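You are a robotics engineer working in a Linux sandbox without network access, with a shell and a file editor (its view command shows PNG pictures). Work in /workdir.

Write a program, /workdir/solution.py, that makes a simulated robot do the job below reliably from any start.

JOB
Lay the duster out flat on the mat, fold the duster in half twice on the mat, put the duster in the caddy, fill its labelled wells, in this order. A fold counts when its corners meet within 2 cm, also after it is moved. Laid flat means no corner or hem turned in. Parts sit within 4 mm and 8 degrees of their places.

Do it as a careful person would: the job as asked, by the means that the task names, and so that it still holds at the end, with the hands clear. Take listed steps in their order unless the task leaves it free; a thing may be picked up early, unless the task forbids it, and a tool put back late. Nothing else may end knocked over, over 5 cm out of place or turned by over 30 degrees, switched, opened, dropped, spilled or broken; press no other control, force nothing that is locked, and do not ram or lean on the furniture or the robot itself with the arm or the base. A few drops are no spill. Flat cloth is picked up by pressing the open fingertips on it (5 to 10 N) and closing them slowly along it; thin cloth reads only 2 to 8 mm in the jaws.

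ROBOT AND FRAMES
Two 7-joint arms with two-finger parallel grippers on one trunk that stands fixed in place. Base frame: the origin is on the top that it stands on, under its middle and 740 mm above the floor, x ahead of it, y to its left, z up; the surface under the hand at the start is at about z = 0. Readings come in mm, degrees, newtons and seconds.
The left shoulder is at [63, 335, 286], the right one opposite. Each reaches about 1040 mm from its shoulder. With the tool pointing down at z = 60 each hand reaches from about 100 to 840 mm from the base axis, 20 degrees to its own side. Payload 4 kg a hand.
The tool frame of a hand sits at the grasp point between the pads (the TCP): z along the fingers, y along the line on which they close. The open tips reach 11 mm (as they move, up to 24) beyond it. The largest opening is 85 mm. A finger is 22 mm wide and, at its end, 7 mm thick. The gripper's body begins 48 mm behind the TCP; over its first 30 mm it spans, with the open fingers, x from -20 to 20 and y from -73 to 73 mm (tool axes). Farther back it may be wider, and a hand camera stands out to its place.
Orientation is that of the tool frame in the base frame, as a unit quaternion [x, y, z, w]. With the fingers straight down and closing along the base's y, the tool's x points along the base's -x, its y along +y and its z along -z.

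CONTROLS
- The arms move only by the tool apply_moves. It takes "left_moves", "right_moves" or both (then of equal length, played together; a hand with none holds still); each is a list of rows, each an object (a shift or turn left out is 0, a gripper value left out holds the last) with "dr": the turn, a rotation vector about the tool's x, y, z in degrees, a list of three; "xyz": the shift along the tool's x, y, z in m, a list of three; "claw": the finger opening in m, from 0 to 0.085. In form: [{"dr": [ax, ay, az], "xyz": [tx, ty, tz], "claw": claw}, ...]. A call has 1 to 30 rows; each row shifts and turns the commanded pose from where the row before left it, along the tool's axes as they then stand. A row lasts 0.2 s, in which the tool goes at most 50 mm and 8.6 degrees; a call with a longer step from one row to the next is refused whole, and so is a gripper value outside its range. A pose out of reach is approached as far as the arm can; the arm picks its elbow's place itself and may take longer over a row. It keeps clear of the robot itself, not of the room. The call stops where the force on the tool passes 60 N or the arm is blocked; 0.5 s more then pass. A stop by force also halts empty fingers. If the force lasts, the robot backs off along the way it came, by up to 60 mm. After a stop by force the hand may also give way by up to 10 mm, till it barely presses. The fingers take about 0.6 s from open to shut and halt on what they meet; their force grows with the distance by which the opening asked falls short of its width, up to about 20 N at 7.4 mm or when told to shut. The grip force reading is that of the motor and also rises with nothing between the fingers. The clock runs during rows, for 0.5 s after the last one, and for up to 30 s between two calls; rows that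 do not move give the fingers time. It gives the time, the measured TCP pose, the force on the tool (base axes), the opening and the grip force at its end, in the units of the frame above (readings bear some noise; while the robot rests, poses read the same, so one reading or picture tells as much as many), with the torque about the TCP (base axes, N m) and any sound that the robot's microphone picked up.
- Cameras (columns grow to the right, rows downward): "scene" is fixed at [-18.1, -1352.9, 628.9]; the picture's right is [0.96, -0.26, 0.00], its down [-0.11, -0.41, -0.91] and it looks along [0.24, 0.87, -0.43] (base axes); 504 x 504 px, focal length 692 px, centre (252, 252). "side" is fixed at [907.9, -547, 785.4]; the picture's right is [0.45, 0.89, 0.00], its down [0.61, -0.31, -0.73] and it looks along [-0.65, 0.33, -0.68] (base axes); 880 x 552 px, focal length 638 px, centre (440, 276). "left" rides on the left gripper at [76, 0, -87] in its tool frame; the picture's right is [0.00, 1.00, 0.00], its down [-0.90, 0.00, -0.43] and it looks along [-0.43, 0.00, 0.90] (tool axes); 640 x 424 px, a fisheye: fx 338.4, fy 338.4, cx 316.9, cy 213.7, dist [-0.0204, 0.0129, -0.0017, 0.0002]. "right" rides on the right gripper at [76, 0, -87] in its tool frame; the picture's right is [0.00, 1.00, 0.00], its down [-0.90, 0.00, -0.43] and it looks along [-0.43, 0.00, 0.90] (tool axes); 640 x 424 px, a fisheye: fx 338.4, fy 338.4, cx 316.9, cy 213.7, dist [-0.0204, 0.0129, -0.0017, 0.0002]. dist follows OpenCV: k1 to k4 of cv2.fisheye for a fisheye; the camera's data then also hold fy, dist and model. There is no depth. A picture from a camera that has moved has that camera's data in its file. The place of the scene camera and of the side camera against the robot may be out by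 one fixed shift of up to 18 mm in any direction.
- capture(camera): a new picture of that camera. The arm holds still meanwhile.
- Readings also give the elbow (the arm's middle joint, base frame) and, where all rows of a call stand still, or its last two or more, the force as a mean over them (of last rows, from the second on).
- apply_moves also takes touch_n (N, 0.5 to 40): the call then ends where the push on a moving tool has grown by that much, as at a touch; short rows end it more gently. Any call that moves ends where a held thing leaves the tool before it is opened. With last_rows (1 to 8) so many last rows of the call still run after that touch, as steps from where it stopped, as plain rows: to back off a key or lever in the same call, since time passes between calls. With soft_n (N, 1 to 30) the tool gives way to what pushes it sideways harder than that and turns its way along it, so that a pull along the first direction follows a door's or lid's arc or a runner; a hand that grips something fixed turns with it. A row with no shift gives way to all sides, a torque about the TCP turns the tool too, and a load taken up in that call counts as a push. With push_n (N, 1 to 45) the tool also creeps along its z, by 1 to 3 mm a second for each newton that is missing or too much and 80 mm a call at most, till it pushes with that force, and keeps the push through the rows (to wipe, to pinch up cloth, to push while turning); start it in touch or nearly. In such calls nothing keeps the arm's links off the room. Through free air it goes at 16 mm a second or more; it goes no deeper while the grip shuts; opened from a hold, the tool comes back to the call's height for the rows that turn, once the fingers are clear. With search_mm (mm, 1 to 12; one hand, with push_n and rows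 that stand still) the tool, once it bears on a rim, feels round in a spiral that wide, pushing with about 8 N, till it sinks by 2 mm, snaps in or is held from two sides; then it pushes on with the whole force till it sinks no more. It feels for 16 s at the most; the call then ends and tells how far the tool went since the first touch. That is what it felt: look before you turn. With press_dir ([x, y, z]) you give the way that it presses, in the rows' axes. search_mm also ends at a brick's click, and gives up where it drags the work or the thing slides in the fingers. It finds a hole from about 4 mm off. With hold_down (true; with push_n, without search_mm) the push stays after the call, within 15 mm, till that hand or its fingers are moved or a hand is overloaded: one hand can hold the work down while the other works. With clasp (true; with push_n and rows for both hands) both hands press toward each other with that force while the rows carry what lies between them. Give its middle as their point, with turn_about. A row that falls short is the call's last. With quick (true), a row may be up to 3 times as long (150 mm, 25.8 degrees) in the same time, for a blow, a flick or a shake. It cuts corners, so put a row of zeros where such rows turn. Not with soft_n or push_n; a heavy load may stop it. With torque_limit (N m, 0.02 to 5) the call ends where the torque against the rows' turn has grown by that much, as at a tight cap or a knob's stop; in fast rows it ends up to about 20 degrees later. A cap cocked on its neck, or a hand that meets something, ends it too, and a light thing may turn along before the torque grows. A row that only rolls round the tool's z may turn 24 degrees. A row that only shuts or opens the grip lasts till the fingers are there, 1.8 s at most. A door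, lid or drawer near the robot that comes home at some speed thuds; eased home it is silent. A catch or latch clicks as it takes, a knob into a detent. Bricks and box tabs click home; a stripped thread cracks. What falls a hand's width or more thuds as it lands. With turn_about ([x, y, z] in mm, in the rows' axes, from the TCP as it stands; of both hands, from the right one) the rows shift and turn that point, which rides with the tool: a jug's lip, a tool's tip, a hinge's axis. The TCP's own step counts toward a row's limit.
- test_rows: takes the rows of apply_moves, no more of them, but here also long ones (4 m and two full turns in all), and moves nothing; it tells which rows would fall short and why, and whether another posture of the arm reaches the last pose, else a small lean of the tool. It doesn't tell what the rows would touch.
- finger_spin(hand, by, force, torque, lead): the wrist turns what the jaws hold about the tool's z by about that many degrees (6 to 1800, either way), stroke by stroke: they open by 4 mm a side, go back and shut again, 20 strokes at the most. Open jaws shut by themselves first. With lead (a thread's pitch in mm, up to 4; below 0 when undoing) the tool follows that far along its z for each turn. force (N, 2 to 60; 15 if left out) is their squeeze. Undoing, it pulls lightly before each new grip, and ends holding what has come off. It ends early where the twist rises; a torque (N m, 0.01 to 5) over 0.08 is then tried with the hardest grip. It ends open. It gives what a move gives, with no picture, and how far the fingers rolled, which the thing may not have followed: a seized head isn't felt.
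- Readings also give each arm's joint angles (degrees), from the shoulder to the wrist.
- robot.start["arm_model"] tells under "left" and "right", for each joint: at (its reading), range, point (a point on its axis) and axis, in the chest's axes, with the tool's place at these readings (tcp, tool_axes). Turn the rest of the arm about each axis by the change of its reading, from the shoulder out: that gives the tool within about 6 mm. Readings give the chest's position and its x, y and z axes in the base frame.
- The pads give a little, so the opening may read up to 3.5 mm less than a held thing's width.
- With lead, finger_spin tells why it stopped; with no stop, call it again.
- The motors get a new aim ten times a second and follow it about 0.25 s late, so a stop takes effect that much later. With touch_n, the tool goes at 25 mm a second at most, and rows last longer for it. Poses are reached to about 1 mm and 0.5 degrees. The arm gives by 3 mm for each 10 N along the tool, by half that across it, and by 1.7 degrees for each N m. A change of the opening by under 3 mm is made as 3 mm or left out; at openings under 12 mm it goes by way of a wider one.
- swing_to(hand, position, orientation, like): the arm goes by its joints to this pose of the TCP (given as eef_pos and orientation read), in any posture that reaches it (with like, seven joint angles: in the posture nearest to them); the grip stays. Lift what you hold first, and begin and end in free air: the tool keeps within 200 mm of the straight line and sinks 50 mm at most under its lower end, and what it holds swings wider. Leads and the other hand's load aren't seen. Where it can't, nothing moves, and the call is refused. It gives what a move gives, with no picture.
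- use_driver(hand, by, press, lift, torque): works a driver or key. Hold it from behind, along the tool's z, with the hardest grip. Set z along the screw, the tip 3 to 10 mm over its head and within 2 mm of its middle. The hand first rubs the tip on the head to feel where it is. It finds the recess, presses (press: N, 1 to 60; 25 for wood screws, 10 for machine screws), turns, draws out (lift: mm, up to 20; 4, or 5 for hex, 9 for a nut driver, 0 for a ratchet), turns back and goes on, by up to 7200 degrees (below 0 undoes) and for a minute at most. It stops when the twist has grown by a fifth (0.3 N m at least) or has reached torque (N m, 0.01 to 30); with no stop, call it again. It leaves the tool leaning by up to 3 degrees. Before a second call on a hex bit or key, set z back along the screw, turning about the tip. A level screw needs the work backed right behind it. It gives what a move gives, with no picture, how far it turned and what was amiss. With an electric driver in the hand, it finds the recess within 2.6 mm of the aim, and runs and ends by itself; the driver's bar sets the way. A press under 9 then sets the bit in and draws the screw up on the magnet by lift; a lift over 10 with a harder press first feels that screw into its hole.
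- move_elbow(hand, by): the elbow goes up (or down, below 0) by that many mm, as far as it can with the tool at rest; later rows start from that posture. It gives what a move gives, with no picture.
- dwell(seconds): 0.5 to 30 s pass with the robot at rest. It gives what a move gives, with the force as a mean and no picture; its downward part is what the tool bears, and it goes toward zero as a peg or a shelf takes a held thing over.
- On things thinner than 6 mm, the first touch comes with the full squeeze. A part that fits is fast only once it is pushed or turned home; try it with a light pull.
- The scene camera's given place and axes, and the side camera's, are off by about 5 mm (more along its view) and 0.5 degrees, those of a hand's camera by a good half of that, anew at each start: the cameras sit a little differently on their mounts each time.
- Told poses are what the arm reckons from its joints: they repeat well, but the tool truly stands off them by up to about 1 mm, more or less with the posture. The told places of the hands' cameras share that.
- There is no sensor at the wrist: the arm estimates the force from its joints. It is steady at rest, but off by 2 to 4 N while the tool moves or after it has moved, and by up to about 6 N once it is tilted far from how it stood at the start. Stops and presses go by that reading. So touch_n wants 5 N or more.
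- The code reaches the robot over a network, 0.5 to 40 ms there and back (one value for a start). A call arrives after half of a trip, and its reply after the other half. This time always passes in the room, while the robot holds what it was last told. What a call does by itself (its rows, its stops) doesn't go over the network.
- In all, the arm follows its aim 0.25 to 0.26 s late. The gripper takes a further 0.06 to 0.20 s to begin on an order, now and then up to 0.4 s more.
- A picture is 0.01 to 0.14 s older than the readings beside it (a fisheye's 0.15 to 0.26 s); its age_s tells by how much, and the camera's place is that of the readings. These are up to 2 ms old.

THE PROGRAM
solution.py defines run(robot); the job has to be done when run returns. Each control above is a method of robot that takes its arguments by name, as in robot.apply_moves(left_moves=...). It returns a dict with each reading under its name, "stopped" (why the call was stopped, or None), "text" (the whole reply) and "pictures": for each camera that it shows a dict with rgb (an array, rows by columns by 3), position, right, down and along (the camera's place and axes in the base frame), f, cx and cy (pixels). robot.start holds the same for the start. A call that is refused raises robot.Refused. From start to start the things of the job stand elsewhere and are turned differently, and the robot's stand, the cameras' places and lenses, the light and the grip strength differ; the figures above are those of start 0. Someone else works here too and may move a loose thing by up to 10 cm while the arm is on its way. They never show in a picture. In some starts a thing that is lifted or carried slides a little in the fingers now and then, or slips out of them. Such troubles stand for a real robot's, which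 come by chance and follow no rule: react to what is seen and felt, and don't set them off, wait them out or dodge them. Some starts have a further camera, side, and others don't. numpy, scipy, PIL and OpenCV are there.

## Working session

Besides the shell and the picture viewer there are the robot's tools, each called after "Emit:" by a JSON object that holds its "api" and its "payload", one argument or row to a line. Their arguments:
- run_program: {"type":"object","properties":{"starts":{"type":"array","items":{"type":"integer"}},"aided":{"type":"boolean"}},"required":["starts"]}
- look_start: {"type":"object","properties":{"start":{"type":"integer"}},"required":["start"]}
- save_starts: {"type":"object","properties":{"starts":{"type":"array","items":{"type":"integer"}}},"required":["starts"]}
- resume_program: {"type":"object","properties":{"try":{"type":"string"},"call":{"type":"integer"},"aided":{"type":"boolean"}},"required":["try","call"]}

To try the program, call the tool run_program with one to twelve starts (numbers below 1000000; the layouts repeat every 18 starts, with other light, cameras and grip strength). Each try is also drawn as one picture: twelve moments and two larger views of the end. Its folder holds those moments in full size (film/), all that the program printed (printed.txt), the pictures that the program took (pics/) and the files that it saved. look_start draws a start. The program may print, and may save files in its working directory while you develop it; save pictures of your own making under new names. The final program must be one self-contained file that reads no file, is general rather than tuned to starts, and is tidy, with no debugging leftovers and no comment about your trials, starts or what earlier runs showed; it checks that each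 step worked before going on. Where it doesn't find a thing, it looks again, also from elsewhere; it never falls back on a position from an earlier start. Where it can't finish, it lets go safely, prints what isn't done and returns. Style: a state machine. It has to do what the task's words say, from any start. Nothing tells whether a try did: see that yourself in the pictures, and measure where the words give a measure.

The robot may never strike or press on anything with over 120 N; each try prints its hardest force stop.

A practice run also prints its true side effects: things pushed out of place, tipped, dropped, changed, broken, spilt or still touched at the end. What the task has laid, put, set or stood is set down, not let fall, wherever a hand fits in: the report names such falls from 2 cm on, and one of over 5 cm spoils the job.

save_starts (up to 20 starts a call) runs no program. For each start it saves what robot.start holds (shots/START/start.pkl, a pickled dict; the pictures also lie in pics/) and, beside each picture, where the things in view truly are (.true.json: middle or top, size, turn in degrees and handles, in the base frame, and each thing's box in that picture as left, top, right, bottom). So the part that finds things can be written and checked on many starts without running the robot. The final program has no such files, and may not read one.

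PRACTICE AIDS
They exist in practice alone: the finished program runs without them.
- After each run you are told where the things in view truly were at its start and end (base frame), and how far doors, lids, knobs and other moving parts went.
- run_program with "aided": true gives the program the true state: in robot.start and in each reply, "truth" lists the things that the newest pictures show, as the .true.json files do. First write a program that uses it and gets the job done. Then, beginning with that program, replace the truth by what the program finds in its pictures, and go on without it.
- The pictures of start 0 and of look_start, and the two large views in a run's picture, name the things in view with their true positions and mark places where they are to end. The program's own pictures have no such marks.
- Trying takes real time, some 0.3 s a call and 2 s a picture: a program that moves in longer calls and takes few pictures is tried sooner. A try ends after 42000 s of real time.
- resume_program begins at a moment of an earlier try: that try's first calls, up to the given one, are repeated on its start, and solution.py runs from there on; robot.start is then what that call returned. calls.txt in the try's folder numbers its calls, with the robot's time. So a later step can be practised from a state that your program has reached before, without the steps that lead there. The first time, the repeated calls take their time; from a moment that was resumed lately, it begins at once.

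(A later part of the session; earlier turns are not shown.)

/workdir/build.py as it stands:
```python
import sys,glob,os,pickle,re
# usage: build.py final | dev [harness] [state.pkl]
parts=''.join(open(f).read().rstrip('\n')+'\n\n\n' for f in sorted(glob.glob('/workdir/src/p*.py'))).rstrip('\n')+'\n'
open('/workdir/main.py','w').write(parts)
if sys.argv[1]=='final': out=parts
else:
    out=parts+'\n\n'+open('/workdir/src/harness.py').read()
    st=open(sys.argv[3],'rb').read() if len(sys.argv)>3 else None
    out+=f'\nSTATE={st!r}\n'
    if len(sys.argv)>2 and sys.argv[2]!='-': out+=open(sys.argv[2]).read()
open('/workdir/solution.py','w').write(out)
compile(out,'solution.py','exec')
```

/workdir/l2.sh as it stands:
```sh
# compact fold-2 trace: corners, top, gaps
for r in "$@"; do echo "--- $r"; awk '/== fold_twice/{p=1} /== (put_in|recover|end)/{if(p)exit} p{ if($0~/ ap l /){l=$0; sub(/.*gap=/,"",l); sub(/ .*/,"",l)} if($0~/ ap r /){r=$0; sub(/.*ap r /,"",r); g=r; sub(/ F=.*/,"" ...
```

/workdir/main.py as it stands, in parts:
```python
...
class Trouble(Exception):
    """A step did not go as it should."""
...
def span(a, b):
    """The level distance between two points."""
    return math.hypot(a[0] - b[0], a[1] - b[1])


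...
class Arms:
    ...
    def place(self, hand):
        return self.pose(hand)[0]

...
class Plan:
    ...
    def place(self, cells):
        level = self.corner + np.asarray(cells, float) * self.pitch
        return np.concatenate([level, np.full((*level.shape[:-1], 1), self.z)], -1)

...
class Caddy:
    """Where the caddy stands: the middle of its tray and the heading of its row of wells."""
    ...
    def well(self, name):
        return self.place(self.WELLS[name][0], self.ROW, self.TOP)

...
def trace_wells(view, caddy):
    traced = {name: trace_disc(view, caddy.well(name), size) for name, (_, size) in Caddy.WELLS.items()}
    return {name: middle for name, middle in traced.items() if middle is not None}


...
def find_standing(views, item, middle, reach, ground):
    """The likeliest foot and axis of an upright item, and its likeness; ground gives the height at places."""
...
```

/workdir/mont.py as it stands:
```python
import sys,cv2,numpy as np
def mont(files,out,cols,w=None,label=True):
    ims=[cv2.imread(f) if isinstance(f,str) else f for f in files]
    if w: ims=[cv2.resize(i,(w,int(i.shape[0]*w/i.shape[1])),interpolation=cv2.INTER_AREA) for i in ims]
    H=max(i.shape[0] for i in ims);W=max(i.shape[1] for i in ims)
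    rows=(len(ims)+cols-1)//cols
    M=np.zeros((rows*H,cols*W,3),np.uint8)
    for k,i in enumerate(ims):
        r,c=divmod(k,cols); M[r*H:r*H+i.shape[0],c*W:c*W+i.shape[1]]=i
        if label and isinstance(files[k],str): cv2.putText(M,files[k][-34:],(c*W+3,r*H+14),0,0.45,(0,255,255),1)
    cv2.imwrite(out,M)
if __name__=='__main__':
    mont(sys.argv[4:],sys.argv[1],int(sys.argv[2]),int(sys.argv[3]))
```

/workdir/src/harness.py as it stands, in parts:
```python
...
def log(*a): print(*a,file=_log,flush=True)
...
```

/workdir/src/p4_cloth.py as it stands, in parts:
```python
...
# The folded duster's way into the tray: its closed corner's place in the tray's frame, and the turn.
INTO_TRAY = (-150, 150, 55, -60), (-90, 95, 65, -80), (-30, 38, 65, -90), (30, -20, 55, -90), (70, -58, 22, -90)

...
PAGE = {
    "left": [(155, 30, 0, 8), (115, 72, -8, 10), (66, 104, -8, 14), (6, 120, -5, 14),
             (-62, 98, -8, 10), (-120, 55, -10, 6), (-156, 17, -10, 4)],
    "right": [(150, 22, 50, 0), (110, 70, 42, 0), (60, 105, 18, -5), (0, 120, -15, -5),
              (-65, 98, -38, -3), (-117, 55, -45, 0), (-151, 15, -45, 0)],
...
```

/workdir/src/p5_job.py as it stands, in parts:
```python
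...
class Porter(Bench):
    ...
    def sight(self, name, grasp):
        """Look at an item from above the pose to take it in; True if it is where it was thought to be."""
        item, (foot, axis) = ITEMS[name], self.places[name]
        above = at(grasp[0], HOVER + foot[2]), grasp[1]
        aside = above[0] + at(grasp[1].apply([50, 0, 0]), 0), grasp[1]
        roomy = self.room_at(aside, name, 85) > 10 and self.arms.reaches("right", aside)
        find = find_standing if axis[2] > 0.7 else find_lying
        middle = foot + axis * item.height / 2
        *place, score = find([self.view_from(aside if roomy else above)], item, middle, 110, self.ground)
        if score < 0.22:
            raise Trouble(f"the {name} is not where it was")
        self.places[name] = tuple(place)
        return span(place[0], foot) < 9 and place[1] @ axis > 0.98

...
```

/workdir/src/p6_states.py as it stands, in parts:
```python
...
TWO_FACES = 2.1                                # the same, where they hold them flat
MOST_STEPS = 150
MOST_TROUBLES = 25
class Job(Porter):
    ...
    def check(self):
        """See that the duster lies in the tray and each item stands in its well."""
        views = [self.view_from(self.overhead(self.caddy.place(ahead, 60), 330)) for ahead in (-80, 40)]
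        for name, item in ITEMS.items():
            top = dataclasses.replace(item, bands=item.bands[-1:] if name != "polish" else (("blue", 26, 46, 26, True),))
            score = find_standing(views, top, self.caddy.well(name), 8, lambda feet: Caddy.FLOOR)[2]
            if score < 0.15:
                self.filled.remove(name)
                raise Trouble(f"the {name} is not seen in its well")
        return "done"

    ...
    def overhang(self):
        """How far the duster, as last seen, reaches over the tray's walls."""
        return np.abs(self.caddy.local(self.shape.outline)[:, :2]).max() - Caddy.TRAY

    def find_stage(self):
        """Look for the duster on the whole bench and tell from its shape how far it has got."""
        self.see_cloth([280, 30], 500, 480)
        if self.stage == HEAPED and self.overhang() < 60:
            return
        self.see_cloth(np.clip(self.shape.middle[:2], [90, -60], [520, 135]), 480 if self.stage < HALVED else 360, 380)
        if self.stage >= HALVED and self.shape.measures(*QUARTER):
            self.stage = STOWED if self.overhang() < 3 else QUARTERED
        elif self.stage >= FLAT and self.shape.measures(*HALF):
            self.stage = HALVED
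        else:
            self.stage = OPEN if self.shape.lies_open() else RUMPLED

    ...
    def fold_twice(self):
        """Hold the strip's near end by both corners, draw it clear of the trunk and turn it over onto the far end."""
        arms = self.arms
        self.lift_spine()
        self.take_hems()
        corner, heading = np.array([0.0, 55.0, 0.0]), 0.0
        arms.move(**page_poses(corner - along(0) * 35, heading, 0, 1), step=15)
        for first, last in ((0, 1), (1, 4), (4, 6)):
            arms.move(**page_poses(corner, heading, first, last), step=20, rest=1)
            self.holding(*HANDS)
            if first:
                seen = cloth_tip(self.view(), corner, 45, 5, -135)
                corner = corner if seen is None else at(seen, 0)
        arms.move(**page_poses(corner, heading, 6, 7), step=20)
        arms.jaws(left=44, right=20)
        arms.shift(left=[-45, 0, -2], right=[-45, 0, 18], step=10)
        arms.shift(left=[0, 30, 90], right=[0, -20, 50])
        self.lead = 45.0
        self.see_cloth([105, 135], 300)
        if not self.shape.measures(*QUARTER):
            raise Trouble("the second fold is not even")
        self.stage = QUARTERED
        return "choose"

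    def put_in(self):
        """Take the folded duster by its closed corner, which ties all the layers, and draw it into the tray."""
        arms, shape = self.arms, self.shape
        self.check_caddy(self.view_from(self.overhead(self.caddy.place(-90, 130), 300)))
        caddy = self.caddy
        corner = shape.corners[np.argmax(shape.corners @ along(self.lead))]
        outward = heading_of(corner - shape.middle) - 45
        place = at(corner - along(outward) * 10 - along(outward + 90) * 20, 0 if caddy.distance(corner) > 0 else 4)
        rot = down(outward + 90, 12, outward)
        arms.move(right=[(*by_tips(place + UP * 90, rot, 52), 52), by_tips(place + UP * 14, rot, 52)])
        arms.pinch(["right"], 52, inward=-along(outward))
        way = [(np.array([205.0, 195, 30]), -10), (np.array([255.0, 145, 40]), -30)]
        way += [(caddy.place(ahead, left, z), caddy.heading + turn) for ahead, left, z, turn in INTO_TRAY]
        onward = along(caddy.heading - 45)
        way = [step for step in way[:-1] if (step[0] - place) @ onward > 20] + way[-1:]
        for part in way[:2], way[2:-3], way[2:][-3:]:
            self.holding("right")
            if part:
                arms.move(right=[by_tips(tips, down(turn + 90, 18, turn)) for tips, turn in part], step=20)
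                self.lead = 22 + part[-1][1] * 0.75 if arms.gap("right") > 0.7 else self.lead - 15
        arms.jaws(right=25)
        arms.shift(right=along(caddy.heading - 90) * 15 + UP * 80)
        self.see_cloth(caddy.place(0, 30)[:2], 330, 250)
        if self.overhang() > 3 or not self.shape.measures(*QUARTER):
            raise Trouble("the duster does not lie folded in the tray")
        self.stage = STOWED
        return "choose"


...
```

Emit:
{"api": "resume_program", "payload": {
  "try": "136_start9",
  "call": 107,
  "aided": true
}}

```text
start 9: the program ran to its end; ended at 259 s after 23 calls; force stops 0; side effects: none; picture: runs/139_start9/film.png
truly, at the start (base frame, mm): duster middle [409.0, -511.0, 17.0], its own corners [[263.0, -524.0, 12.0], [407.0, -664.0, 5.0], [523.0, -552.0, 5.0], [393.0, -367.0, 5.0]], 35% lying open; mat top [110.0, -103.0, 2.0], turned 45.0 degrees; caddy top [407.0, -510.0, 4.0], turned 45.0 degrees; caddy middle [434.0, -483.0, 13.0], turned -45.0 degrees; tool oil dropper middle [206.0, -420.0, 54.0], turned -105.0 degrees; polish tin middle [362.0, -257.0, 23.0], turned 96.0 degrees; grease stick middle [258.0, -356.0, 40.0], turned -135.0 degrees; round brush middle [316.0, -374.0, 53.0], turned -57.0 degrees; short thirty-two socket middle [524.0, -744.0, 19.0], turned 151.0 degrees; deep twenty-four socket middle [584.0, -682.0, 33.0], turned -57.0 degrees; spark plug socket middle [641.0, -624.0, 32.0], turned -66.0 degrees; tall socket extension middle [638.0, -740.0, 63.0], turned -75.0 degrees; deep eighteen socket middle [576.0, -797.0, 33.0], turned 165.0 degrees; deep twenty-seven socket middle [698.0, -679.0, 33.0], turned -60.0 degrees; drive adaptor middle [705.0, -565.0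, 20.0], turned -58.0 degrees; short twenty-four socket middle [756.0, -619.0, 19.0], turned 175.0 degrees
truly, at the end (base frame, mm): duster middle [275.0, -41.0, 7.0], its own corners [[149.0, -42.0, 5.0], [153.0, -41.0, 7.0], [159.0, -46.0, 12.0], [159.0, -41.0, 3.0]], 27% lying open; mat top [110.0, -103.0, 2.0], turned 45.0 degrees; caddy top [407.0, -510.0, 4.0], turned 44.0 degrees; caddy middle [434.0, -483.0, 13.0], turned -46.0 degrees; tool oil dropper middle [596.0, -142.0, 54.0], turned -149.0 degrees; polish tin middle [716.0, -329.0, 23.0], turned 96.0 degrees; grease stick middle [647.0, -195.0, 40.0], turned 135.0 degrees; round brush middle [698.0, -245.0, 53.0], turned -57.0 degrees
The job is done.
```

```bash
cd /workdir; R=$(ls runs | tail -1); sh l2.sh $R | cut -c1-120; python mont.py a.png 3 480 runs/$R/pics/*.png
```

```text
--- 139_start9
 [[-101,45,5],[260,45,2],[268,53,1],[-93,53,3]] D 369/369 top 18.0 L54.4 R85.2 [342.7 88.8 87.1]
 [[-101,45,5],[260,45,2],[268,53,1],[-93,53,3]] D 369/369 top 17.0 L54.4 R85.2 [342.7 88.8 87.1]
 [[-101,45,5],[260,52,4],[268,60,1],[-93,53,3]] D 369/369 top 20.0 L7.2 R85.2 [342.7 88.8 87.1]
 [[-85,41,5],[263,117,2],[268,124,1],[-78,49,3]] D 362/362 top 105.0 L6.0 R85.2 [342.7 88.8 87.1]
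 cloth_tip [268.7 122.4 2. ]
 [[-82,40,5],[259,119,7],[264,128,1],[-74,49,3]] D 357/357 top 105.0 L6.0 R2.4 [253.2 141.9 33.7]
 [[-49,72,5],[301,55,29],[310,54,16],[-41,79,3]] D 360/361 top 49.0 L6.0 R2.4 [312. 92.1 37.6]
 [[-16,76,5],[337,55,30],[345,54,16],[-7,83,3]] D 361/362 top 48.0 L6.0 R2.4 [347.1 92.3 37.5]
 [[-16,76,5],[177,56,130],[189,53,132],[-7,83,3]] D 206/242 top 141.0 L6.0 R2.4 [173.7 91.2 146.6]
 cloth_tip [-12.8 77.9 5. ]
 [[-16,76,5],[42,76,61],[49,74,68],[-7,83,3]] D 65/91 top 71.0 L6.0 R2.4 [31.7 112.6 70.4]
 cloth_tip [-13. 76.3 5. ]
 [[-16,71,9],[8,76,29],[12,73,35],[-8,79,4]] D 28/38 top 35.0 L6.0 R2.4 [-2.7 110.6 34.1]
 [[-16,71,5],[-7,78,26],[-1,78,28],[-9,78,3]] D 16/28 top 30.0 L43.6 R20.4 [-2.4 112.6 35.1]
 [[-16,71,5],[-13,74,7],[-6,75,12],[-9,78,3]] D 11/13 top 26.0 L43.6 R20.4 [-48.8 106.2 50.4]
 [[-16,71,5],[-13,74,7],[-6,75,12],[-9,78,3]] D 11/13 top 32.0 L43.6 R20.4 [-48.1 86. 100.3]
 cloth [[-13,71],[171,67],[158,255],[-23,252]] sides [184.4 188.4 181.2 180.9] area 0.257 blunt [14.1 14.1 18.4 15.6]
```

View /workdir/a.png

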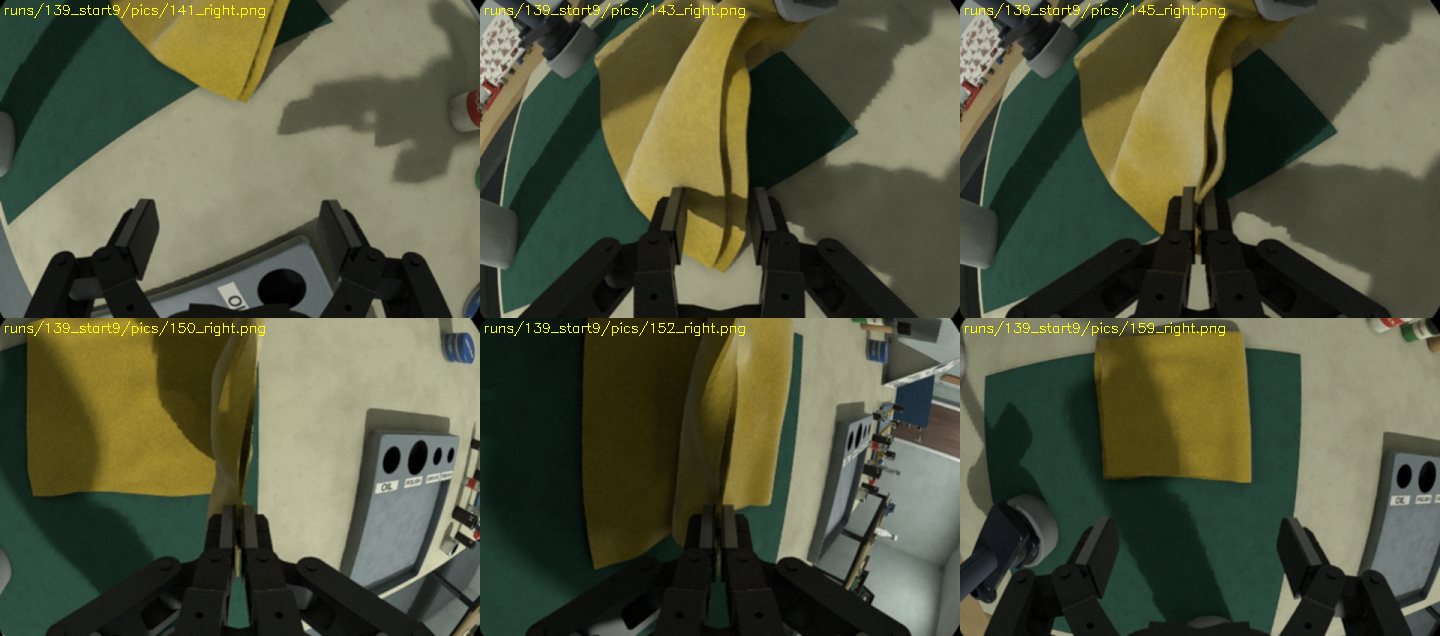

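```bash
cd /workdir; sed -i 's/"left": \[(155, 30, 0, 8)/"left": [(155, 42, 0, 8)/; s/"right": \[(150, 22, 50, 0)/"right": [(142, 42, 50, 0)/' src/p4_cloth.py; sed -i 's/np.array(\[0.0, 55.0, 0.0\]), 0.0/np.array([10.0, 45.0, 0.0]), 0.0/' src/p6_states.py; cp -r src keep/src_139
f(){ sed -E 's/ +/ /g; s/, /,/g; s/\[ /[/g; s/J=\[[^]]*\]//; s/F=\[[^]]*\]//; s/ open [0-9.]*//' | cut -c1-170; }
echo S3; awk '/== check/{p=1} p' runs/099_start3/log.txt | head -14 | f
echo S8; grep -m1 -B14 'oil is not where' runs/099_start8/log.txt | f; grep 'true tool oil' runs/099_start8/log.txt | tail -2
echo S8b;  grep -m1 -B12 'not lie folded' runs/099_start8/log.txt | f;  echo S10; grep -m1 -B12 'not lie folded' runs/099_start10/log.txt | f
```

```text
S3
== check after call 217 rt=872 cpu=16
#218 t=409.8 ap r [436.1 -76.3 228.6]  gap=84.8  
 > right joints allow a turn about the tool's z of: [260.0,-180.0]
#219 capture right own [[420,-17,6],[423,-10,7],[427,-17,10],[421,-24,5]] D 14/14 top 36.0
 true round brush [561.4 131.5 57. ] tilt 0
#220 t=412.0 ap r [549.8 -35. 228.9]  gap=84.8  
 > right joints allow a turn about the tool's z of: [270.0,-160.0]
#221 capture right own [[420,-17,6],[423,-10,7],[427,-17,10],[421,-24,5]] D 14/14 top 36.0
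 standing 52 [458.8 91.9 4. ] 0 0.88
 standing 30 [516.7 113.9 4. ] 0 0.66
 standing 26 [562.5 124.4 4. ] 0 0.07
!! TROUBLE the brush is not seen in its well
#222 capture side own [[420,-17,6],[423,-10,7],[427,-17,10],[421,-24,5]] D 14/14 top 36.0
#223 capture right own [[420,-17,6],[423,-10,7],[427,-17,10],[421,-24,5]] D 14/14 top 36.0
S8
#162 t=326.9 ap r [548.4 -166.9 123.9]  gap=25.0  
 > right joints allow a turn about the tool's z of: [240.0,-230.0]
 own [[363,-24,7],[363,-27,8],[368,-37,22],[368,-30,5]] D 14/21 top 34.0
#163 t=329.8 ap l [-73. 270. 300.1]  gap=85.1  
#163 t=329.8 ap r [471.3 -115. 227.6]  gap=84.8  
 > left joints allow a turn about the tool's z of: [170.0,-170.0] right joints allow a turn about the tool's z of: [280.0,-170.0]
#164 capture right own [[363,-24,7],[363,-27,8],[368,-37,22],[368,-30,5]] D 14/21 top 34.0
 true caddy [467.4 -43.1 13. ] tilt 0
 cloth [[391,-206],[573,-169],[541,2],[366,-25]] sides [185.6 173.5 177.2 182.2] area 0.249 blunt [15.8 17.8 18.6 15.8]
== fill after call 164 rt=775 cpu=13
#165 t=332.9 ap r [419.1 316. 152.9]  gap=84.8  
 > right joints allow a turn about the tool's z of: [180.0,-230.0]
#166 capture right own [[363,-24,7],[363,-27,8],[368,-37,22],[368,-30,5]] D 14/21 top 34.0
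 standing 35 [421.2 313.7 0. ] 0 0.21
!! TROUBLE the oil is not where it was
      true tool oil dropper [371.9  69.3  94. ] tilt 0
      true tool oil dropper [371.2  68.6  58. ] tilt 0
S8b
 > right joints allow a turn about the tool's z of: [240.0,-230.0]
 own [[359,-34,7],[359,-35,8],[363,-44,21],[363,-38,5]] D 11/18 top 48.0
#136 t=285.0 ap r [548.1 -150.9 45.3]  gap=25.3  
 > right joints allow a turn about the tool's z of: [240.0,-230.0]
 own [[359,-33,7],[359,-35,8],[363,-43,21],[363,-38,5]] D 11/18 top 39.0
#137 t=285.9 ap r [549.3 -166. 126.2]  gap=25.0  
 > right joints allow a turn about the tool's z of: [240.0,-230.0]
#138 t=288.8 ap l [-73.5 269.8 300.3]  gap=85.1  
#138 t=288.8 ap r [471.3 -115.3 227.8]  gap=84.8  
 > left joints allow a turn about the tool's z of: [170.0,-170.0] right joints allow a turn about the tool's z of: [280.0,-170.0]
#139 capture right own [[359,-33,7],[359,-35,8],[363,-43,21],[363,-38,5]] D 11/18 top 39.0
 cloth [[396,-215],[575,-164],[535,1],[361,-34]] sides [185.5 170.5 177.6 184.4] area 0.245 blunt [17.2 15.3 20.2 17.5]
!! TROUBLE the duster does not lie folded in the tray
S10
 > right joints allow a turn about the tool's z of: [220.0,-260.0]
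 own [[390,127,6],[394,120,8],[402,120,10],[391,118,5]] D 15/15 top 42.0
#125 t=238.2 ap r [537. -53.5 125.3]  gap=24.7  
 > right joints allow a turn about the tool's z of: [220.0,-260.0]
 own [[390,127,6],[394,120,8],[402,119,10],[391,118,5]] D 14/15 top 28.0
#126 t=241.5 ap l [-70.4 270.5 299.5]  gap=85.3  
#126 t=241.5 ap r [486.6 12.6 228.8]  gap=85.3  
 > left joints allow a turn about the tool's z of: [170.0,-170.0] right joints allow a turn about the tool's z of: [310.0,-100.0]
 own [[389,126,6],[394,120,8],[402,119,10],[391,118,5]] D 15/15 top 28.0
#127 capture right own [[389,126,6],[394,120,8],[402,119,10],[391,118,5]] D 15/15 top 28.0
#128 t=243.4 sw r [486.5 12.6 228.7]  gap=85.3  
 cloth [[372,-62],[559,-69],[565,108],[389,124]] sides [187.3 177.4 177. 186.9] area 0.256 blunt [17. 12.8 29.1 12.8]
!! TROUBLE the duster does not lie folded in the tray
```

```bash
cd /workdir; sed -n '1,/^def box_points/p' src/p3_items.py
```

```text
# ---------------------------------------------------------------- the things for the wells

@dataclasses.dataclass(frozen=True)
class Item:
    """A round thing: its size, the height to grip it at and its painted bands."""

    width: float
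    height: float
    grip: float
    bands: tuple        # (paint, from, to, radius, whether its upper face shows)
    rings: tuple        # (height, radius) of its ends and of the edges between its colours


ITEMS = {
    "polish": Item(52, 46, 46, (("blue", 6, 46, 26, True),),
                   ((5.5, 25.5), (31, 25.5), (33, 26), (46, 26))),
    "grease": Item(30, 80, 54, (("green", 0, 28, 14, False), ("dark", 61, 80, 15, True)),
                   ((0.5, 14), (29, 14), (58, 14), (61, 15), (80, 15))),
    "brush": Item(26, 106, 66, (("wood", 0, 66, 13, False), ("dark", 79, 106, 12.5, True)),
                  ((0, 13), (66.5, 13), (79.5, 12.6), (104, 12.6))),
    "oil": Item(35, 108, 62, (("red", 29, 62, 17.5, False), ("red", 75, 89, 7, True)),
                ((0, 17.5), (29, 17.7), (62.5, 17.7), (75, 7), (89, 7))),
}


def unit(vectors):
    return vectors / (np.linalg.norm(vectors, axis=-1, keepdims=True) + 1e-9)


def ring(radius, angles, height):
    return [at(along(angle) * radius, height) for angle in angles]


def facing_frames(view, points, axes):
    """For each axis through a point, axes that run toward the camera, sideways and along it."""
    sight = view.place - points
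    front = unit(sight - axes * (sight * axes).sum(-1, keepdims=True))
    return np.stack([front, np.cross(axes, front), axes], 1)


def painted(view, paint, feet, frames, marks):
    """For each pose, the share of the marks that are seen on a paint."""
    return view.sample(view.paints[paint], feet[:, None] + np.array(marks) @ frames, 0.0).mean(1)


def band_contrast(view, band, feet, axes):
    """For each pose, how much more of a band's paint lies inside its outline than around it.

    Also gives the band's apparent size as a weight.
    """
    paint, start, end, radius, capped = band
    sight = view.place - (feet + axes * end)
    distance = np.linalg.norm(sight, axis=-1)
    facing = (sight * axes).sum(-1) / distance
    share = functools.partial(painted, view, paint, feet, facing_frames(view, feet + axes * end, axes))
    heights = np.linspace(start + 3, end - 2, 4)
    weight = (end - start) * 2 * radius * np.sqrt(1 - np.minimum(facing ** 2, 1))
    total = weight * (share([m for z in heights for m in ring(radius, (-55, -20, 20, 55), z)])
                      - share([m for z in heights for m in ring(radius + 3.5, (-90, 90), z)]))
    if capped:
        face = math.pi * radius ** 2 * np.maximum(facing, 0)
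        total += face * (share(ring(radius - 3, range(0, 360, 45), end))
                         - share(ring(radius + 3.5, range(90, 271, 30), end)))
        weight = weight + face
    return total / distance, weight / distance


def likeness(views, item, feet, axes):
    """How well, up to 1, the views show an item with its foot and axis at each of these poses."""
    def overall(shares):
        return (shares.mean(0) + shares.min(0)) / 2

    found = np.array([[band_contrast(view, band, feet, axes) for view in views] for band in item.bands])
    totals, weights = found[:, :, 0], found[:, :, 1]
    return (overall(totals.sum(1) / (weights.sum(1) + 0.1)) + overall(totals / (weights + 0.1)).max(0)) / 2


def distinctness(views, item, feet, axes):
    """For each pose, how clearly, up to 1, the colour changes across the item's flanks and rings."""
    flanks = [(z, radius) for (low, radius), (high, upper) in zip(item.rings, item.rings[1:])
              if abs(upper - radius) < 2 for z in np.arange(low + 3, high - 1, 8)]
    pairs = ([[mark for z, radius in flanks for mark in ring(radius + off, (-90, 90), z)] for off in (-3, 3)],
             [[mark for z, radius in item.rings for mark in ring(radius, (-40, 0, 40), z + off)] for off in (-4, 4)])
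    found = []
    for view, pair in itertools.product(views, pairs):
        frames = facing_frames(view, feet + axes * item.height / 2, axes)
        one, other = (np.log(view.colours(feet[:, None] + np.array(marks) @ frames) + 0.1) for marks in pair)
        found.append(np.nan_to_num(np.tanh(np.linalg.norm(one - other, axis=-1) / 0.6)).mean(1))
    return np.mean(found, 0)


def level_grid(middle, reach, pitch):
    steps = np.arange(-reach, reach + pitch / 2, pitch)
    return np.stack(np.meshgrid(steps, steps, [0.0]), -1).reshape(-1, 3) + middle


def find_standing(views, item, middle, reach, ground):
    """The likeliest foot and axis of an upright item, and its likeness; ground gives the height at places."""
    for reach, pitch in ((reach, 4.0), (5.0, 0.5)):
        feet = level_grid(middle, reach, pitch)
        feet[:, 2] = ground(feet)
        scores = np.concatenate([likeness(views, item, some, np.tile(UP, (len(some), 1)))
                                 for some in np.array_split(feet, len(feet) // 8000 + 1)])
        near = (scores > scores.max() - 0.03) & (np.linalg.norm(feet - feet[scores.argmax()], axis=1) < 6)
        middle = feet[near].mean(0)
    return middle, UP, scores.max()


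def find_lying(views, item, middle, reach, ground):
    """The same for an item that lies on its side."""
    paint, start, end, radius, _ = item.bands[0]
    steps = np.arange(-reach, reach + 1, 4.0)
    cells = np.stack([*np.meshgrid(steps, steps), np.zeros((len(steps),) * 2)], -1) + middle
    cells[..., 2] = ground(cells) + item.width / 2
    seen = np.mean([view.sample(view.paints[paint], cells, 0.0) for view in views], 0)
    blobs = ndimage.gaussian_filter(seen, radius / 8) - ndimage.gaussian_filter(seen, radius / 2)
    centres = cells.reshape(-1, 3)[np.argsort(-blobs, axis=None)[:250]]
    headings = np.arange(0, 360, 12.0)
    for _ in range(2):
        axes = np.repeat([along(heading) for heading in headings], len(centres), 0)
        feet = np.tile(centres, (len(headings), 1)) - axes * (start + end) / 2
        scores = likeness(views, item, feet, axes) + distinctness(views, item, feet, axes)
        scores -= 0.15 * (ground(feet) != ground(feet + axes * item.height))
        near = (scores > scores.max() - 0.02) & (axes @ axes[scores.argmax()] > 0.95)
        near &= np.linalg.norm(feet - feet[scores.argmax()], axis=1) < 12
        foot, axis = feet[near].mean(0), unit(axes[near].mean(0))
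        centres = level_grid(foot + axis * (start + end) / 2, 7, 1.0)
        headings = heading_of(axis) + np.arange(-12, 13, 2.0)
    return foot, axis, likeness(views, item, foot[None], axis[None])[0]


def find_item(views, item, middle, reach, ground):
    """An item's foot and axis, its likeness, and by how much standing or lying leads over the other."""
    poses = [find(views, item, middle, reach, ground) for find in (find_standing, find_lying)]
    standing, lying = (score + distinctness(views, item, foot[None], axis[None])[0] for foot, axis, score in poses)
    lead = standing - lying + (0.35 if item.height < item.width else 0.03)
    return *poses[int(lead < 0)], abs(lead)


def edge_match(view, item, feet, axes, blur):
    """For each pose of an item that runs up and down in the picture, how well edges lie on its outline."""
    level, upright = (cv2.GaussianBlur(edges, (0, 0), blur) for edges in view.edges)
    frames = facing_frames(view, feet, axes)

    def found(edges, marks):
        return view.sample(edges, feet[:, None] + np.array(marks) @ frames, 0.0).mean(1)

    distance = np.median(np.linalg.norm(np.cross(view.place - feet, axes), axis=-1))
    flank = math.degrees(math.acos(min(0.9, item.width / 2 / distance)))
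    sides = [mark for (low, radius), (high, upper) in zip(item.rings, item.rings[1:]) if abs(upper - radius) < 2
             for z in np.arange(low + 2, high - 1, 4) for mark in ring(radius, (-flank, flank), z)]
    total = 2 * found(upright, sides)
    for height, radius in item.rings:
        total += found(level, ring(radius, range(-48, 49, 8), height))
    for sign, (height, radius) in ((-1, item.rings[0]), (1, item.rings[-1])):
        faced = sign * ((view.place - feet - axes * height) * axes).sum(-1) > 0
        total += faced * found(level, ring(radius, range(132, 229, 8), height))
    paint, start, end, radius, _ = item.bands[0]
    within, beyond = (found(view.paints[paint], [mark for z in heights for mark in ring(radius, (-25, 25), z)])
                      for heights in (np.linspace(start + 3, end - 3, 6), [start - 7, start - 14]))
    aslant = np.linalg.norm(np.cross(unit(view.place - feet - axes * item.grip), axes), axis=-1)
    return (total / (len(item.rings) + 3) + 0.15 * within - 0.3 * beyond) * np.minimum(aslant / 0.2, 1)


def find_held(view, item, pose, hold):
    """How an item sits between the fingers now, given how it sat: its foot and axis in the tool frame."""
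    place, rot = pose
    foot, axis = hold
    pivot = foot - axis * (foot @ axis)
    ways = np.array([np.cross([0, 1, 0], axis), -axis])
    best = np.array([0.0, 9.0, 0.0])
    for pitch, counts, blur in ((1.5, (8, 12, 14), 2.2), (0.4, (8, 14, 8), 0.6)):
        ranges = [np.arange(-count, count + 1) * pitch * scale for count, scale in zip(counts, (1, 1, 1.4))]
        changes = np.stack(np.meshgrid(*ranges), -1).reshape(-1, 3) + best
        turns = Rotation.from_euler("y", changes[:, 2:], degrees=True)
        feet, axes = pivot + turns.apply(foot - pivot) + changes[:, :2] @ ways, turns.apply(axis)
        scores = edge_match(view, item, place + rot.apply(feet), rot.apply(axes), blur)
        scores -= (feet * -axes).sum(-1) > item.height + 18
        chosen = np.argmax(scores - np.abs(changes) @ [0.006, 0.001, 0.002] + 0.015 * np.minimum(changes[:, 1], 0))
        best = changes[chosen]
    return feet[chosen], axes[chosen]


# ---------------------------------------------------------------- room for the hand

def box_points(middle, half):
```

```bash
cd /workdir; python - <<'E'
def sub(p,*prs):
    s=open(p).read()
    for a,b in prs:
        assert s.count(a)==1,(p,a,s.count(a)); s=s.replace(a,b)
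    open(p,'w').write(s)
open('ed.py','w').write('''def sub(p,*prs):
    p='/workdir/src/'+p; s=open(p).read()
    for a,b in prs:
        assert s.count(a)==1,(p,a,s.count(a)); s=s.replace(a,b)
    open(p,'w').write(s)
def between(p,a,b,new):
    p='/workdir/src/'+p; s=open(p).read(); i=s.index(a); j=s.index(b,i+1)
    open(p,'w').write(s[:i]+new+s[j:])
''')
sub('src/p4_cloth.py',("(-150, 150, 55, -60), (-90, 95, 65, -80), (-30, 38, 65, -90), (30, -20, 55, -90), (70, -58, 22, -90)","(-130, 175, 55, -65), (-66, 118, 65, -85), (-12, 54, 65, -95), (40, -10, 55, -95), (76, -54, 22, -95)"))
sub('src/p5_job.py',("""        if score < 0.22:
            raise Trouble(f"the {name} is not where it was")
        self.places[name] = tuple(place)
        return span(place[0], foot) < 9 and place[1] @ axis > 0.98""","""        in_place = span(place[0], foot) < 9 and place[1] @ axis > 0.98
        if score < (0.12 if in_place else 0.22):
            raise Trouble(f"the {name} is not where it was")
        self.places[name] = tuple(place)
        return in_place"""))
sub('src/p6_states.py',("""            top = dataclasses.replace(item, bands=item.bands[-1:] if name != "polish" else (("blue", 26, 46, 26, True),))
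            score = find_standing(views, top, self.caddy.well(name), 8, lambda feet: Caddy.FLOOR)[2]
            if score < 0.15:""","""            parts = [dataclasses.replace(item, bands=((paint, max(start, Caddy.TOP), end, *rest),))
                     for paint, start, end, *rest in item.bands if end > Caddy.TOP + 10]
            score = max(find_standing(views, part, self.caddy.well(name), 8, lambda feet: Caddy.FLOOR)[2] for part in parts)
            if score < 0.15 and name in trace_wells(views[0], self.caddy):"""),
("self.overhang() < 3 else","self.overhang() < OVERHANG else"),("self.overhang() > 3 or","self.overhang() > OVERHANG or"),
("MOST_STEPS = 150","OVERHANG = 7.0                                 # how far the duster in the tray may seem to reach over its walls\nMOST_STEPS = 150"))
E
cat > res.sh <<'E'
# result summary per run
for r in "$@"; do echo "--- ${r#runs/}"; awk '/own \[\[/{sub(/.*own /,""); sub(/ open [0-9.]*/,""); o=$0} /^== (smooth|fold_once|fold_twice|put_in|lay_anew)/{print " pre-" $2 " #" $5 " " o} /^!!/{t[$0]++} /true (tool oil|polish|grease|round|caddy)/{k=$2; sub(/.*\[/,"["); it[k]=$0} /^== end/{print " end " o " " $3} /Traceback|Error/{print} END{for(k in t)print " " t[k] "x " k; s=""; for(k in it)s=s " " k it[k]; print s}' $r/log.txt | sed -E 's/, /,/g; s/ +/ /g; s/\[ /[/g; s/ tilt 0//g' | cut -c1-190; done
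E
python build.py dev
```

```text
(no output)
```

Emit:
{"api": "run_program", "payload": {
  "starts": [3,8,4,12,13,14],
  "aided": true
}}

```text
start 3: the program ran to its end; ended at 272 s after 146 calls; force stops 0; side effects: none; picture: runs/140_start3/film.png
truly, at the start (base frame, mm): duster middle [456.0, -515.0, 17.0], its own corners [[326.0, -582.0, 12.0], [513.0, -657.0, 5.0], [578.0, -510.0, 5.0], [387.0, -387.0, 5.0]], 35% lying open; mat top [110.0, -103.0, 2.0], turned 45.0 degrees; caddy top [454.0, -515.0, 4.0], turned 67.0 degrees; caddy middle [469.0, -479.0, 13.0], turned -23.0 degrees; tool oil dropper middle [194.0, -448.0, 54.0], turned -1.0 degrees; polish tin middle [360.0, -206.0, 24.0], turned 28.0 degrees; grease stick middle [229.0, -393.0, 40.0], turned -55.0 degrees; round brush middle [353.0, -292.0, 53.0], turned -21.0 degrees; spark plug socket middle [641.0, -623.0, 32.0], turned -66.0 degrees; deep twenty-four socket middle [585.0, -682.0, 33.0], turned -57.0 degrees; drive adaptor middle [705.0, -565.0, 20.0], turned -58.0 degrees; short thirty-two socket middle [524.0, -744.0, 19.0], turned 151.0 degrees; tall socket extension middle [639.0, -740.0, 63.0], turned -75.0 degrees; deep twenty-seven socket middle [699.0, -679.0, 33.0], turned -60.0 degrees; deep eighteen socket middle [576.0, -797.0, 33.0], turned 165.0 degrees
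truly, at the end (base frame, mm): duster middle [270.0, -74.0, 7.0], its own corners [[149.0, -69.0, 5.0], [144.0, -68.0, 6.0], [151.0, -66.0, 8.0], [158.0, -69.0, 3.0]], 27% lying open; mat top [110.0, -103.0, 2.0], turned 45.0 degrees; caddy top [454.0, -515.0, 4.0], turned 67.0 degrees; caddy middle [469.0, -479.0, 13.0], turned -23.0 degrees; tool oil dropper middle [597.0, -147.0, 54.0], turned 18.0 degrees; polish tin middle [716.0, -331.0, 23.0], turned 28.0 degrees; grease stick middle [646.0, -197.0, 40.0], turned 34.0 degrees; round brush middle [698.0, -248.0, 53.0], turned -21.0 degrees
fold_twice: a move fell short of its pose
recover: a move fell short of its pose
recover: a move fell short of its pose
recover: a move fell short of its pose
recover: a move fell short of its pose
recover: a move fell short of its pose
Not done: fold it again, put it in the caddy, put the oil in its well, put the polish in its well, put the grease in its well, put the brush in its well.

start 8: the program ran to its end; ended at 388 s after 210 calls; force stops 0; side effects: none; picture: runs/140_start8/film.png
truly, at the start (base frame, mm): duster middle [383.0, -504.0, 17.0], its own corners [[239.0, -530.0, 12.0], [396.0, -656.0, 5.0], [501.0, -534.0, 5.0], [354.0, -361.0, 5.0]], 35% lying open; mat top [110.0, -103.0, 2.0], turned 45.0 degrees; caddy top [381.0, -503.0, 4.0], turned 50.0 degrees; caddy middle [406.0, -473.0, 13.0], turned -40.0 degrees; tool oil dropper middle [200.0, -438.0, 54.0], turned -49.0 degrees; polish tin middle [222.0, -360.0, 23.0], turned 78.0 degrees; grease stick middle [164.0, -401.0, 40.0], turned -56.0 degrees; round brush middle [325.0, -264.0, 53.0], turned -43.0 degrees; deep twenty-four socket middle [584.0, -682.0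, 33.0], turned -57.0 degrees; short thirty-two socket middle [524.0, -744.0, 19.0], turned 151.0 degrees; tall socket extension middle [638.0, -740.0, 63.0], turned -75.0 degrees; spark plug socket middle [641.0, -624.0, 32.0], turned -66.0 degrees; deep eighteen socket middle [576.0, -797.0, 33.0], turned 165.0 degrees; deep twenty-seven socket middle [698.0, -679.0, 33.0], turned -60.0 degrees; drive adaptor middle [705.0, -565.0, 20.0], turned -58.0 degrees; short twenty-four socket middle [756.0, -619.0, 19.0], turned 175.0 degrees
truly, at the end (base frame, mm): duster middle [390.0, -494.0, 9.0], its own corners [[377.0, -364.0, 7.0], [395.0, -372.0, 7.0], [387.0, -383.0, 11.0], [377.0, -373.0, 5.0]], 27% lying open; mat top [110.0, -103.0, 2.0], turned 45.0 degrees; caddy top [380.0, -502.0, 4.0], turned 50.0 degrees; caddy middle [406.0, -473.0, 13.0], turned -40.0 degrees; tool oil dropper middle [418.0, -326.0, 58.0], turned -77.0 degrees; polish tin middle [466.0, -365.0, 27.0], turned 160.0 degrees; grease stick middle [513.0, -407.0, 44.0], turned 150.0 degrees; round brush middle [550.0, -439.0, 57.0], turned -68.0 degrees; deep twenty-four socket middle [584.0, -682.0, 33.0], turned -57.0 degrees; spark plug socket middle [641.0, -624.0, 32.0], turned -66.0 degrees; short thirty-two socket middle [524.0, -744.0, 19.0], turned 151.0 degrees; tall socket extension middle [638.0, -740.0, 63.0], turned -75.0 degrees; drive adaptor middle [705.0, -565.0, 20.0], turned -58.0 degrees; deep eighteen socket middle [576.0, -797.0, 33.0], turned 165.0 degrees; deep twenty-seven socket middle [698.0, -679.0, 33.0], turned -60.0 degrees; short twenty-four socket middle [756.0, -619.0, 19.0], turned 175.0 degrees
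The job is done.

start 4: the program ran to its end; ended at 368 s after 202 calls; force stops 0; side effects: none; picture: runs/140_start4/film.png
truly, at the start (base frame, mm): duster middle [393.0, -526.0, 17.0], its own corners [[247.0, -512.0, 12.0], [364.0, -676.0, 5.0], [498.0, -587.0, 5.0], [402.0, -381.0, 5.0]], 34% lying open; mat top [110.0, -103.0, 2.0], turned 45.0 degrees; caddy top [391.0, -525.0, 4.0], turned 34.0 degrees; caddy middle [423.0, -503.0, 13.0], turned -56.0 degrees; tool oil dropper middle [174.0, -436.0, 54.0], turned -32.0 degrees; polish tin middle [396.0, -254.0, 23.0], turned 71.0 degrees; grease stick middle [266.0, -404.0, 40.0], turned 110.0 degrees; round brush middle [287.0, -322.0, 53.0], turned -50.0 degrees; deep twenty-four socket middle [585.0, -682.0, 33.0], turned -57.0 degrees; spark plug socket middle [641.0, -623.0, 32.0], turned -66.0 degrees; short thirty-two socket middle [524.0, -744.0, 19.0], turned 151.0 degrees; tall socket extension middle [639.0, -740.0, 63.0], turned -75.0 degrees; deep eighteen socket middle [576.0, -797.0, 33.0], turned 165.0 degrees; drive adaptor middle [705.0, -565.0, 20.0], turned -58.0 degrees; deep twenty-seven socket middle [699.0, -679.0, 33.0], turned -60.0 degrees; short twenty-four socket middle [756.0, -619.0, 19.0], turned 175.0 degrees
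truly, at the end (base frame, mm): duster middle [403.0, -514.0, 8.0], its own corners [[430.0, -387.0, 7.0], [436.0, -396.0, 9.0], [428.0, -405.0, 12.0], [427.0, -395.0, 5.0]], 27% lying open; mat top [110.0, -103.0, 2.0], turned 45.0 degrees; caddy top [395.0, -520.0, 4.0], turned 34.0 degrees; caddy middle [428.0, -498.0, 13.0], turned -56.0 degrees; tool oil dropper middle [479.0, -359.0, 58.0], turned -78.0 degrees; polish tin middle [514.0, -412.0, 27.0], turned 45.0 degrees; grease stick middle [549.0, -464.0, 44.0], turned 85.0 degrees; round brush middle [578.0, -505.0, 57.0], turned -97.0 degrees; deep twenty-four socket middle [585.0, -682.0, 33.0], turned -57.0 degrees; short thirty-two socket middle [524.0, -744.0, 19.0], turned 151.0 degrees; spark plug socket middle [641.0, -623.0, 32.0], turned -66.0 degrees; tall socket extension middle [639.0, -740.0, 63.0], turned -75.0 degrees; deep eighteen socket middle [576.0, -797.0, 33.0], turned 165.0 degrees; drive adaptor middle [705.0, -565.0, 20.0], turned -58.0 degrees; deep twenty-seven socket middle [699.0, -679.0, 33.0], turned -60.0 degrees; short twenty-four socket middle [756.0, -619.0, 19.0], turned 175.0 degrees
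The job is done.

start 12: the program ran to its end; ended at 355 s after 200 calls; force stops 0; side effects: none; picture: runs/140_start12/film.png
truly, at the start (base frame, mm): duster middle [470.0, -455.0, 17.0], its own corners [[325.0, -478.0, 12.0], [479.0, -607.0, 5.0], [587.0, -488.0, 5.0], [444.0, -312.0, 5.0]], 35% lying open; mat top [110.0, -103.0, 2.0], turned 45.0 degrees; caddy top [468.0, -454.0, 4.0], turned 49.0 degrees; caddy middle [493.0, -425.0, 13.0], turned -41.0 degrees; tool oil dropper middle [431.0, -216.0, 54.0], turned -153.0 degrees; polish tin middle [358.0, -268.0, 23.0], turned -32.0 degrees; grease stick middle [248.0, -443.0, 40.0], turned -13.0 degrees; round brush middle [284.0, -373.0, 53.0], turned -13.0 degrees; deep twenty-four socket middle [585.0, -682.0, 33.0], turned -57.0 degrees; spark plug socket middle [641.0, -623.0, 32.0], turned -66.0 degrees; short thirty-two socket middle [524.0, -744.0, 19.0], turned 151.0 degrees; drive adaptor middle [705.0, -565.0, 20.0], turned -58.0 degrees; tall socket extension middle [639.0, -740.0, 63.0], turned -75.0 degrees; deep twenty-seven socket middle [699.0, -679.0, 33.0], turned -60.0 degrees; deep eighteen socket middle [576.0, -797.0, 33.0], turned 165.0 degrees; short twenty-four socket middle [756.0, -619.0, 19.0], turned 175.0 degrees
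truly, at the end (base frame, mm): duster middle [476.0, -450.0, 9.0], its own corners [[468.0, -319.0, 7.0], [478.0, -326.0, 8.0], [476.0, -340.0, 13.0], [462.0, -328.0, 5.0]], 27% lying open; mat top [110.0, -103.0, 2.0], turned 45.0 degrees; caddy top [467.0, -456.0, 4.0], turned 48.0 degrees; caddy middle [493.0, -427.0, 13.0], turned -42.0 degrees; tool oil dropper middle [508.0, -281.0, 58.0], turned 177.0 degrees; polish tin middle [555.0, -322.0, 27.0], turned -80.0 degrees; grease stick middle [601.0, -363.0, 44.0], turned -76.0 degrees; round brush middle [639.0, -397.0, 57.0], turned -54.0 degrees; spark plug socket middle [641.0, -623.0, 32.0], turned -66.0 degrees; deep twenty-four socket middle [585.0, -682.0, 33.0], turned -57.0 degrees; drive adaptor middle [705.0, -565.0, 20.0], turned -58.0 degrees; short thirty-two socket middle [524.0, -744.0, 19.0], turned 151.0 degrees; tall socket extension middle [639.0, -740.0, 63.0], turned -75.0 degrees; deep twenty-seven socket middle [699.0, -679.0, 33.0], turned -60.0 degrees; short twenty-four socket middle [756.0, -619.0, 19.0], turned 175.0 degrees; deep eighteen socket middle [576.0, -797.0, 33.0], turned 165.0 degrees
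The job is done.

start 13: the program ran to its end; ended at 444 s after 241 calls; force stops 0; side effects: none; picture: runs/140_start13/film.png
truly, at the start (base frame, mm): duster middle [440.0, -480.0, 17.0], its own corners [[293.0, -486.0, 12.0], [431.0, -633.0, 5.0], [552.0, -527.0, 5.0], [430.0, -335.0, 5.0]], 35% lying open; mat top [110.0, -103.0, 2.0], turned 45.0 degrees; caddy top [438.0, -479.0, 4.0], turned 42.0 degrees; caddy middle [467.0, -453.0, 13.0], turned -48.0 degrees; tool oil dropper middle [213.0, -437.0, 54.0], turned 8.0 degrees; polish tin middle [357.0, -204.0, 24.0], turned -16.0 degrees; grease stick middle [252.0, -367.0, 40.0], turned -11.0 degrees; round brush middle [354.0, -317.0, 53.0], turned -47.0 degrees; deep twenty-four socket middle [584.0, -682.0, 33.0], turned -57.0 degrees; short thirty-two socket middle [524.0, -744.0, 19.0], turned 151.0 degrees; tall socket extension middle [638.0, -740.0, 63.0], turned -75.0 degrees; spark plug socket middle [641.0, -624.0, 32.0], turned -66.0 degrees; deep eighteen socket middle [576.0, -797.0, 33.0], turned 165.0 degrees; deep twenty-seven socket middle [698.0, -679.0, 33.0], turned -60.0 degrees; drive adaptor middle [705.0, -565.0, 20.0], turned -58.0 degrees
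truly, at the end (base frame, mm): duster middle [447.0, -477.0, 9.0], its own corners [[447.0, -347.0, 7.0], [459.0, -356.0, 8.0], [454.0, -366.0, 12.0], [443.0, -352.0, 5.0]], 27% lying open; mat top [110.0, -103.0, 2.0], turned 45.0 degrees; caddy top [437.0, -479.0, 4.0], turned 42.0 degrees; caddy middle [467.0, -453.0, 13.0], turned -48.0 degrees; tool oil dropper middle [498.0, -307.0, 58.0], turned 18.0 degrees; polish tin middle [542.0, -357.0, 27.0], turned -137.0 degrees; grease stick middle [582.0, -402.0, 44.0], turned 88.0 degrees; round brush middle [615.0, -439.0, 57.0], turned -71.0 degrees; spark plug socket middle [641.0, -624.0, 32.0], turned -66.0 degrees; deep twenty-four socket middle [584.0, -682.0, 33.0], turned -57.0 degrees; drive adaptor middle [705.0, -565.0, 20.0], turned -58.0 degrees; short thirty-two socket middle [524.0, -744.0, 19.0], turned 151.0 degrees; tall socket extension middle [638.0, -740.0, 63.0], turned -75.0 degrees; deep twenty-seven socket middle [698.0, -679.0, 33.0], turned -60.0 degrees; deep eighteen socket middle [576.0, -797.0, 33.0], turned 165.0 degrees; short twenty-four socket middle [756.0, -619.0, 19.0], turned 175.0 degrees
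park: a move was stopped: stopped in row 5 (right hand): the held thing left the tool; the commanded pose is now the measured one
park: a move was stopped: stopped in row 21 (right hand): the held thing left the tool; the commanded pose is now the measured one
fill: a move was stopped: stopped in row 9 (right hand): the held thing left the tool; the commanded pose is now the measured one
The job is done.

start 14: the program ran to its end; ended at 353 s after 171 calls; force stops 0; side effects: none; picture: runs/140_start14/film.png
truly, at the start (base frame, mm): duster middle [434.0, -515.0, 17.0], its own corners [[290.0, -540.0, 12.0], [447.0, -667.0, 5.0], [553.0, -546.0, 5.0], [405.0, -372.0, 5.0]], 35% lying open; mat top [110.0, -103.0, 2.0], turned 45.0 degrees; caddy top [432.0, -514.0, 4.0], turned 50.0 degrees; caddy middle [457.0, -484.0, 13.0], turned -40.0 degrees; tool oil dropper middle [188.0, -400.0, 54.0], turned 135.0 degrees; polish tin middle [336.0, -277.0, 23.0], turned -133.0 degrees; grease stick middle [244.0, -361.0, 40.0], turned 47.0 degrees; round brush middle [297.0, -336.0, 53.0], turned -26.0 degrees; deep twenty-four socket middle [584.0, -682.0, 33.0], turned -57.0 degrees; short thirty-two socket middle [524.0, -744.0, 19.0], turned 151.0 degrees; spark plug socket middle [641.0, -624.0, 32.0], turned -66.0 degrees; tall socket extension middle [638.0, -740.0, 63.0], turned -75.0 degrees; deep eighteen socket middle [576.0, -797.0, 33.0], turned 165.0 degrees; drive adaptor middle [705.0, -565.0, 20.0], turned -58.0 degrees; deep twenty-seven socket middle [698.0, -679.0, 33.0], turned -60.0 degrees
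truly, at the end (base frame, mm): duster middle [342.0, -135.0, 4.0], its own corners [[161.0, -39.0, 5.0], [376.0, -327.0, 5.0], [379.0, -326.0, 1.0], [170.0, -37.0, 3.0]], 52% lying open; mat top [110.0, -103.0, 2.0], turned 45.0 degrees; caddy top [432.0, -514.0, 4.0], turned 50.0 degrees; caddy middle [457.0, -484.0, 13.0], turned -40.0 degrees; tool oil dropper middle [596.0, -140.0, 54.0], turned 25.0 degrees; polish tin middle [717.0, -327.0, 23.0], turned -133.0 degrees; grease stick middle [646.0, -190.0, 40.0], turned -178.0 degrees; round brush middle [698.0, -243.0, 53.0], turned -40.0 degrees; spark plug socket middle [641.0, -624.0, 32.0], turned -66.0 degrees; drive adaptor middle [705.0, -565.0, 20.0], turned -58.0 degrees; deep twenty-four socket middle [584.0, -682.0, 33.0], turned -57.0 degrees; short thirty-two socket middle [524.0, -744.0, 19.0], turned 151.0 degrees; short twenty-four socket middle [756.0, -619.0, 19.0], turned 175.0 degrees; deep twenty-seven socket middle [698.0, -679.0, 33.0], turned -60.0 degrees; tall socket extension middle [638.0, -740.0, 63.0], turned -75.0 degrees
fold_twice: a move was stopped: stopped in row 3 (left hand): the held thing left the tool; the commanded pose is now the measured one
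fold_twice: a move fell short of its pose
fold_twice: a move fell short of its pose
fold_twice: a move fell short of its pose
fold_twice: a move fell short of its pose
Not done: fold it again, put it in the caddy, put the oil in its well, put the polish in its well, put the grease in its well, put the brush in its well.
```

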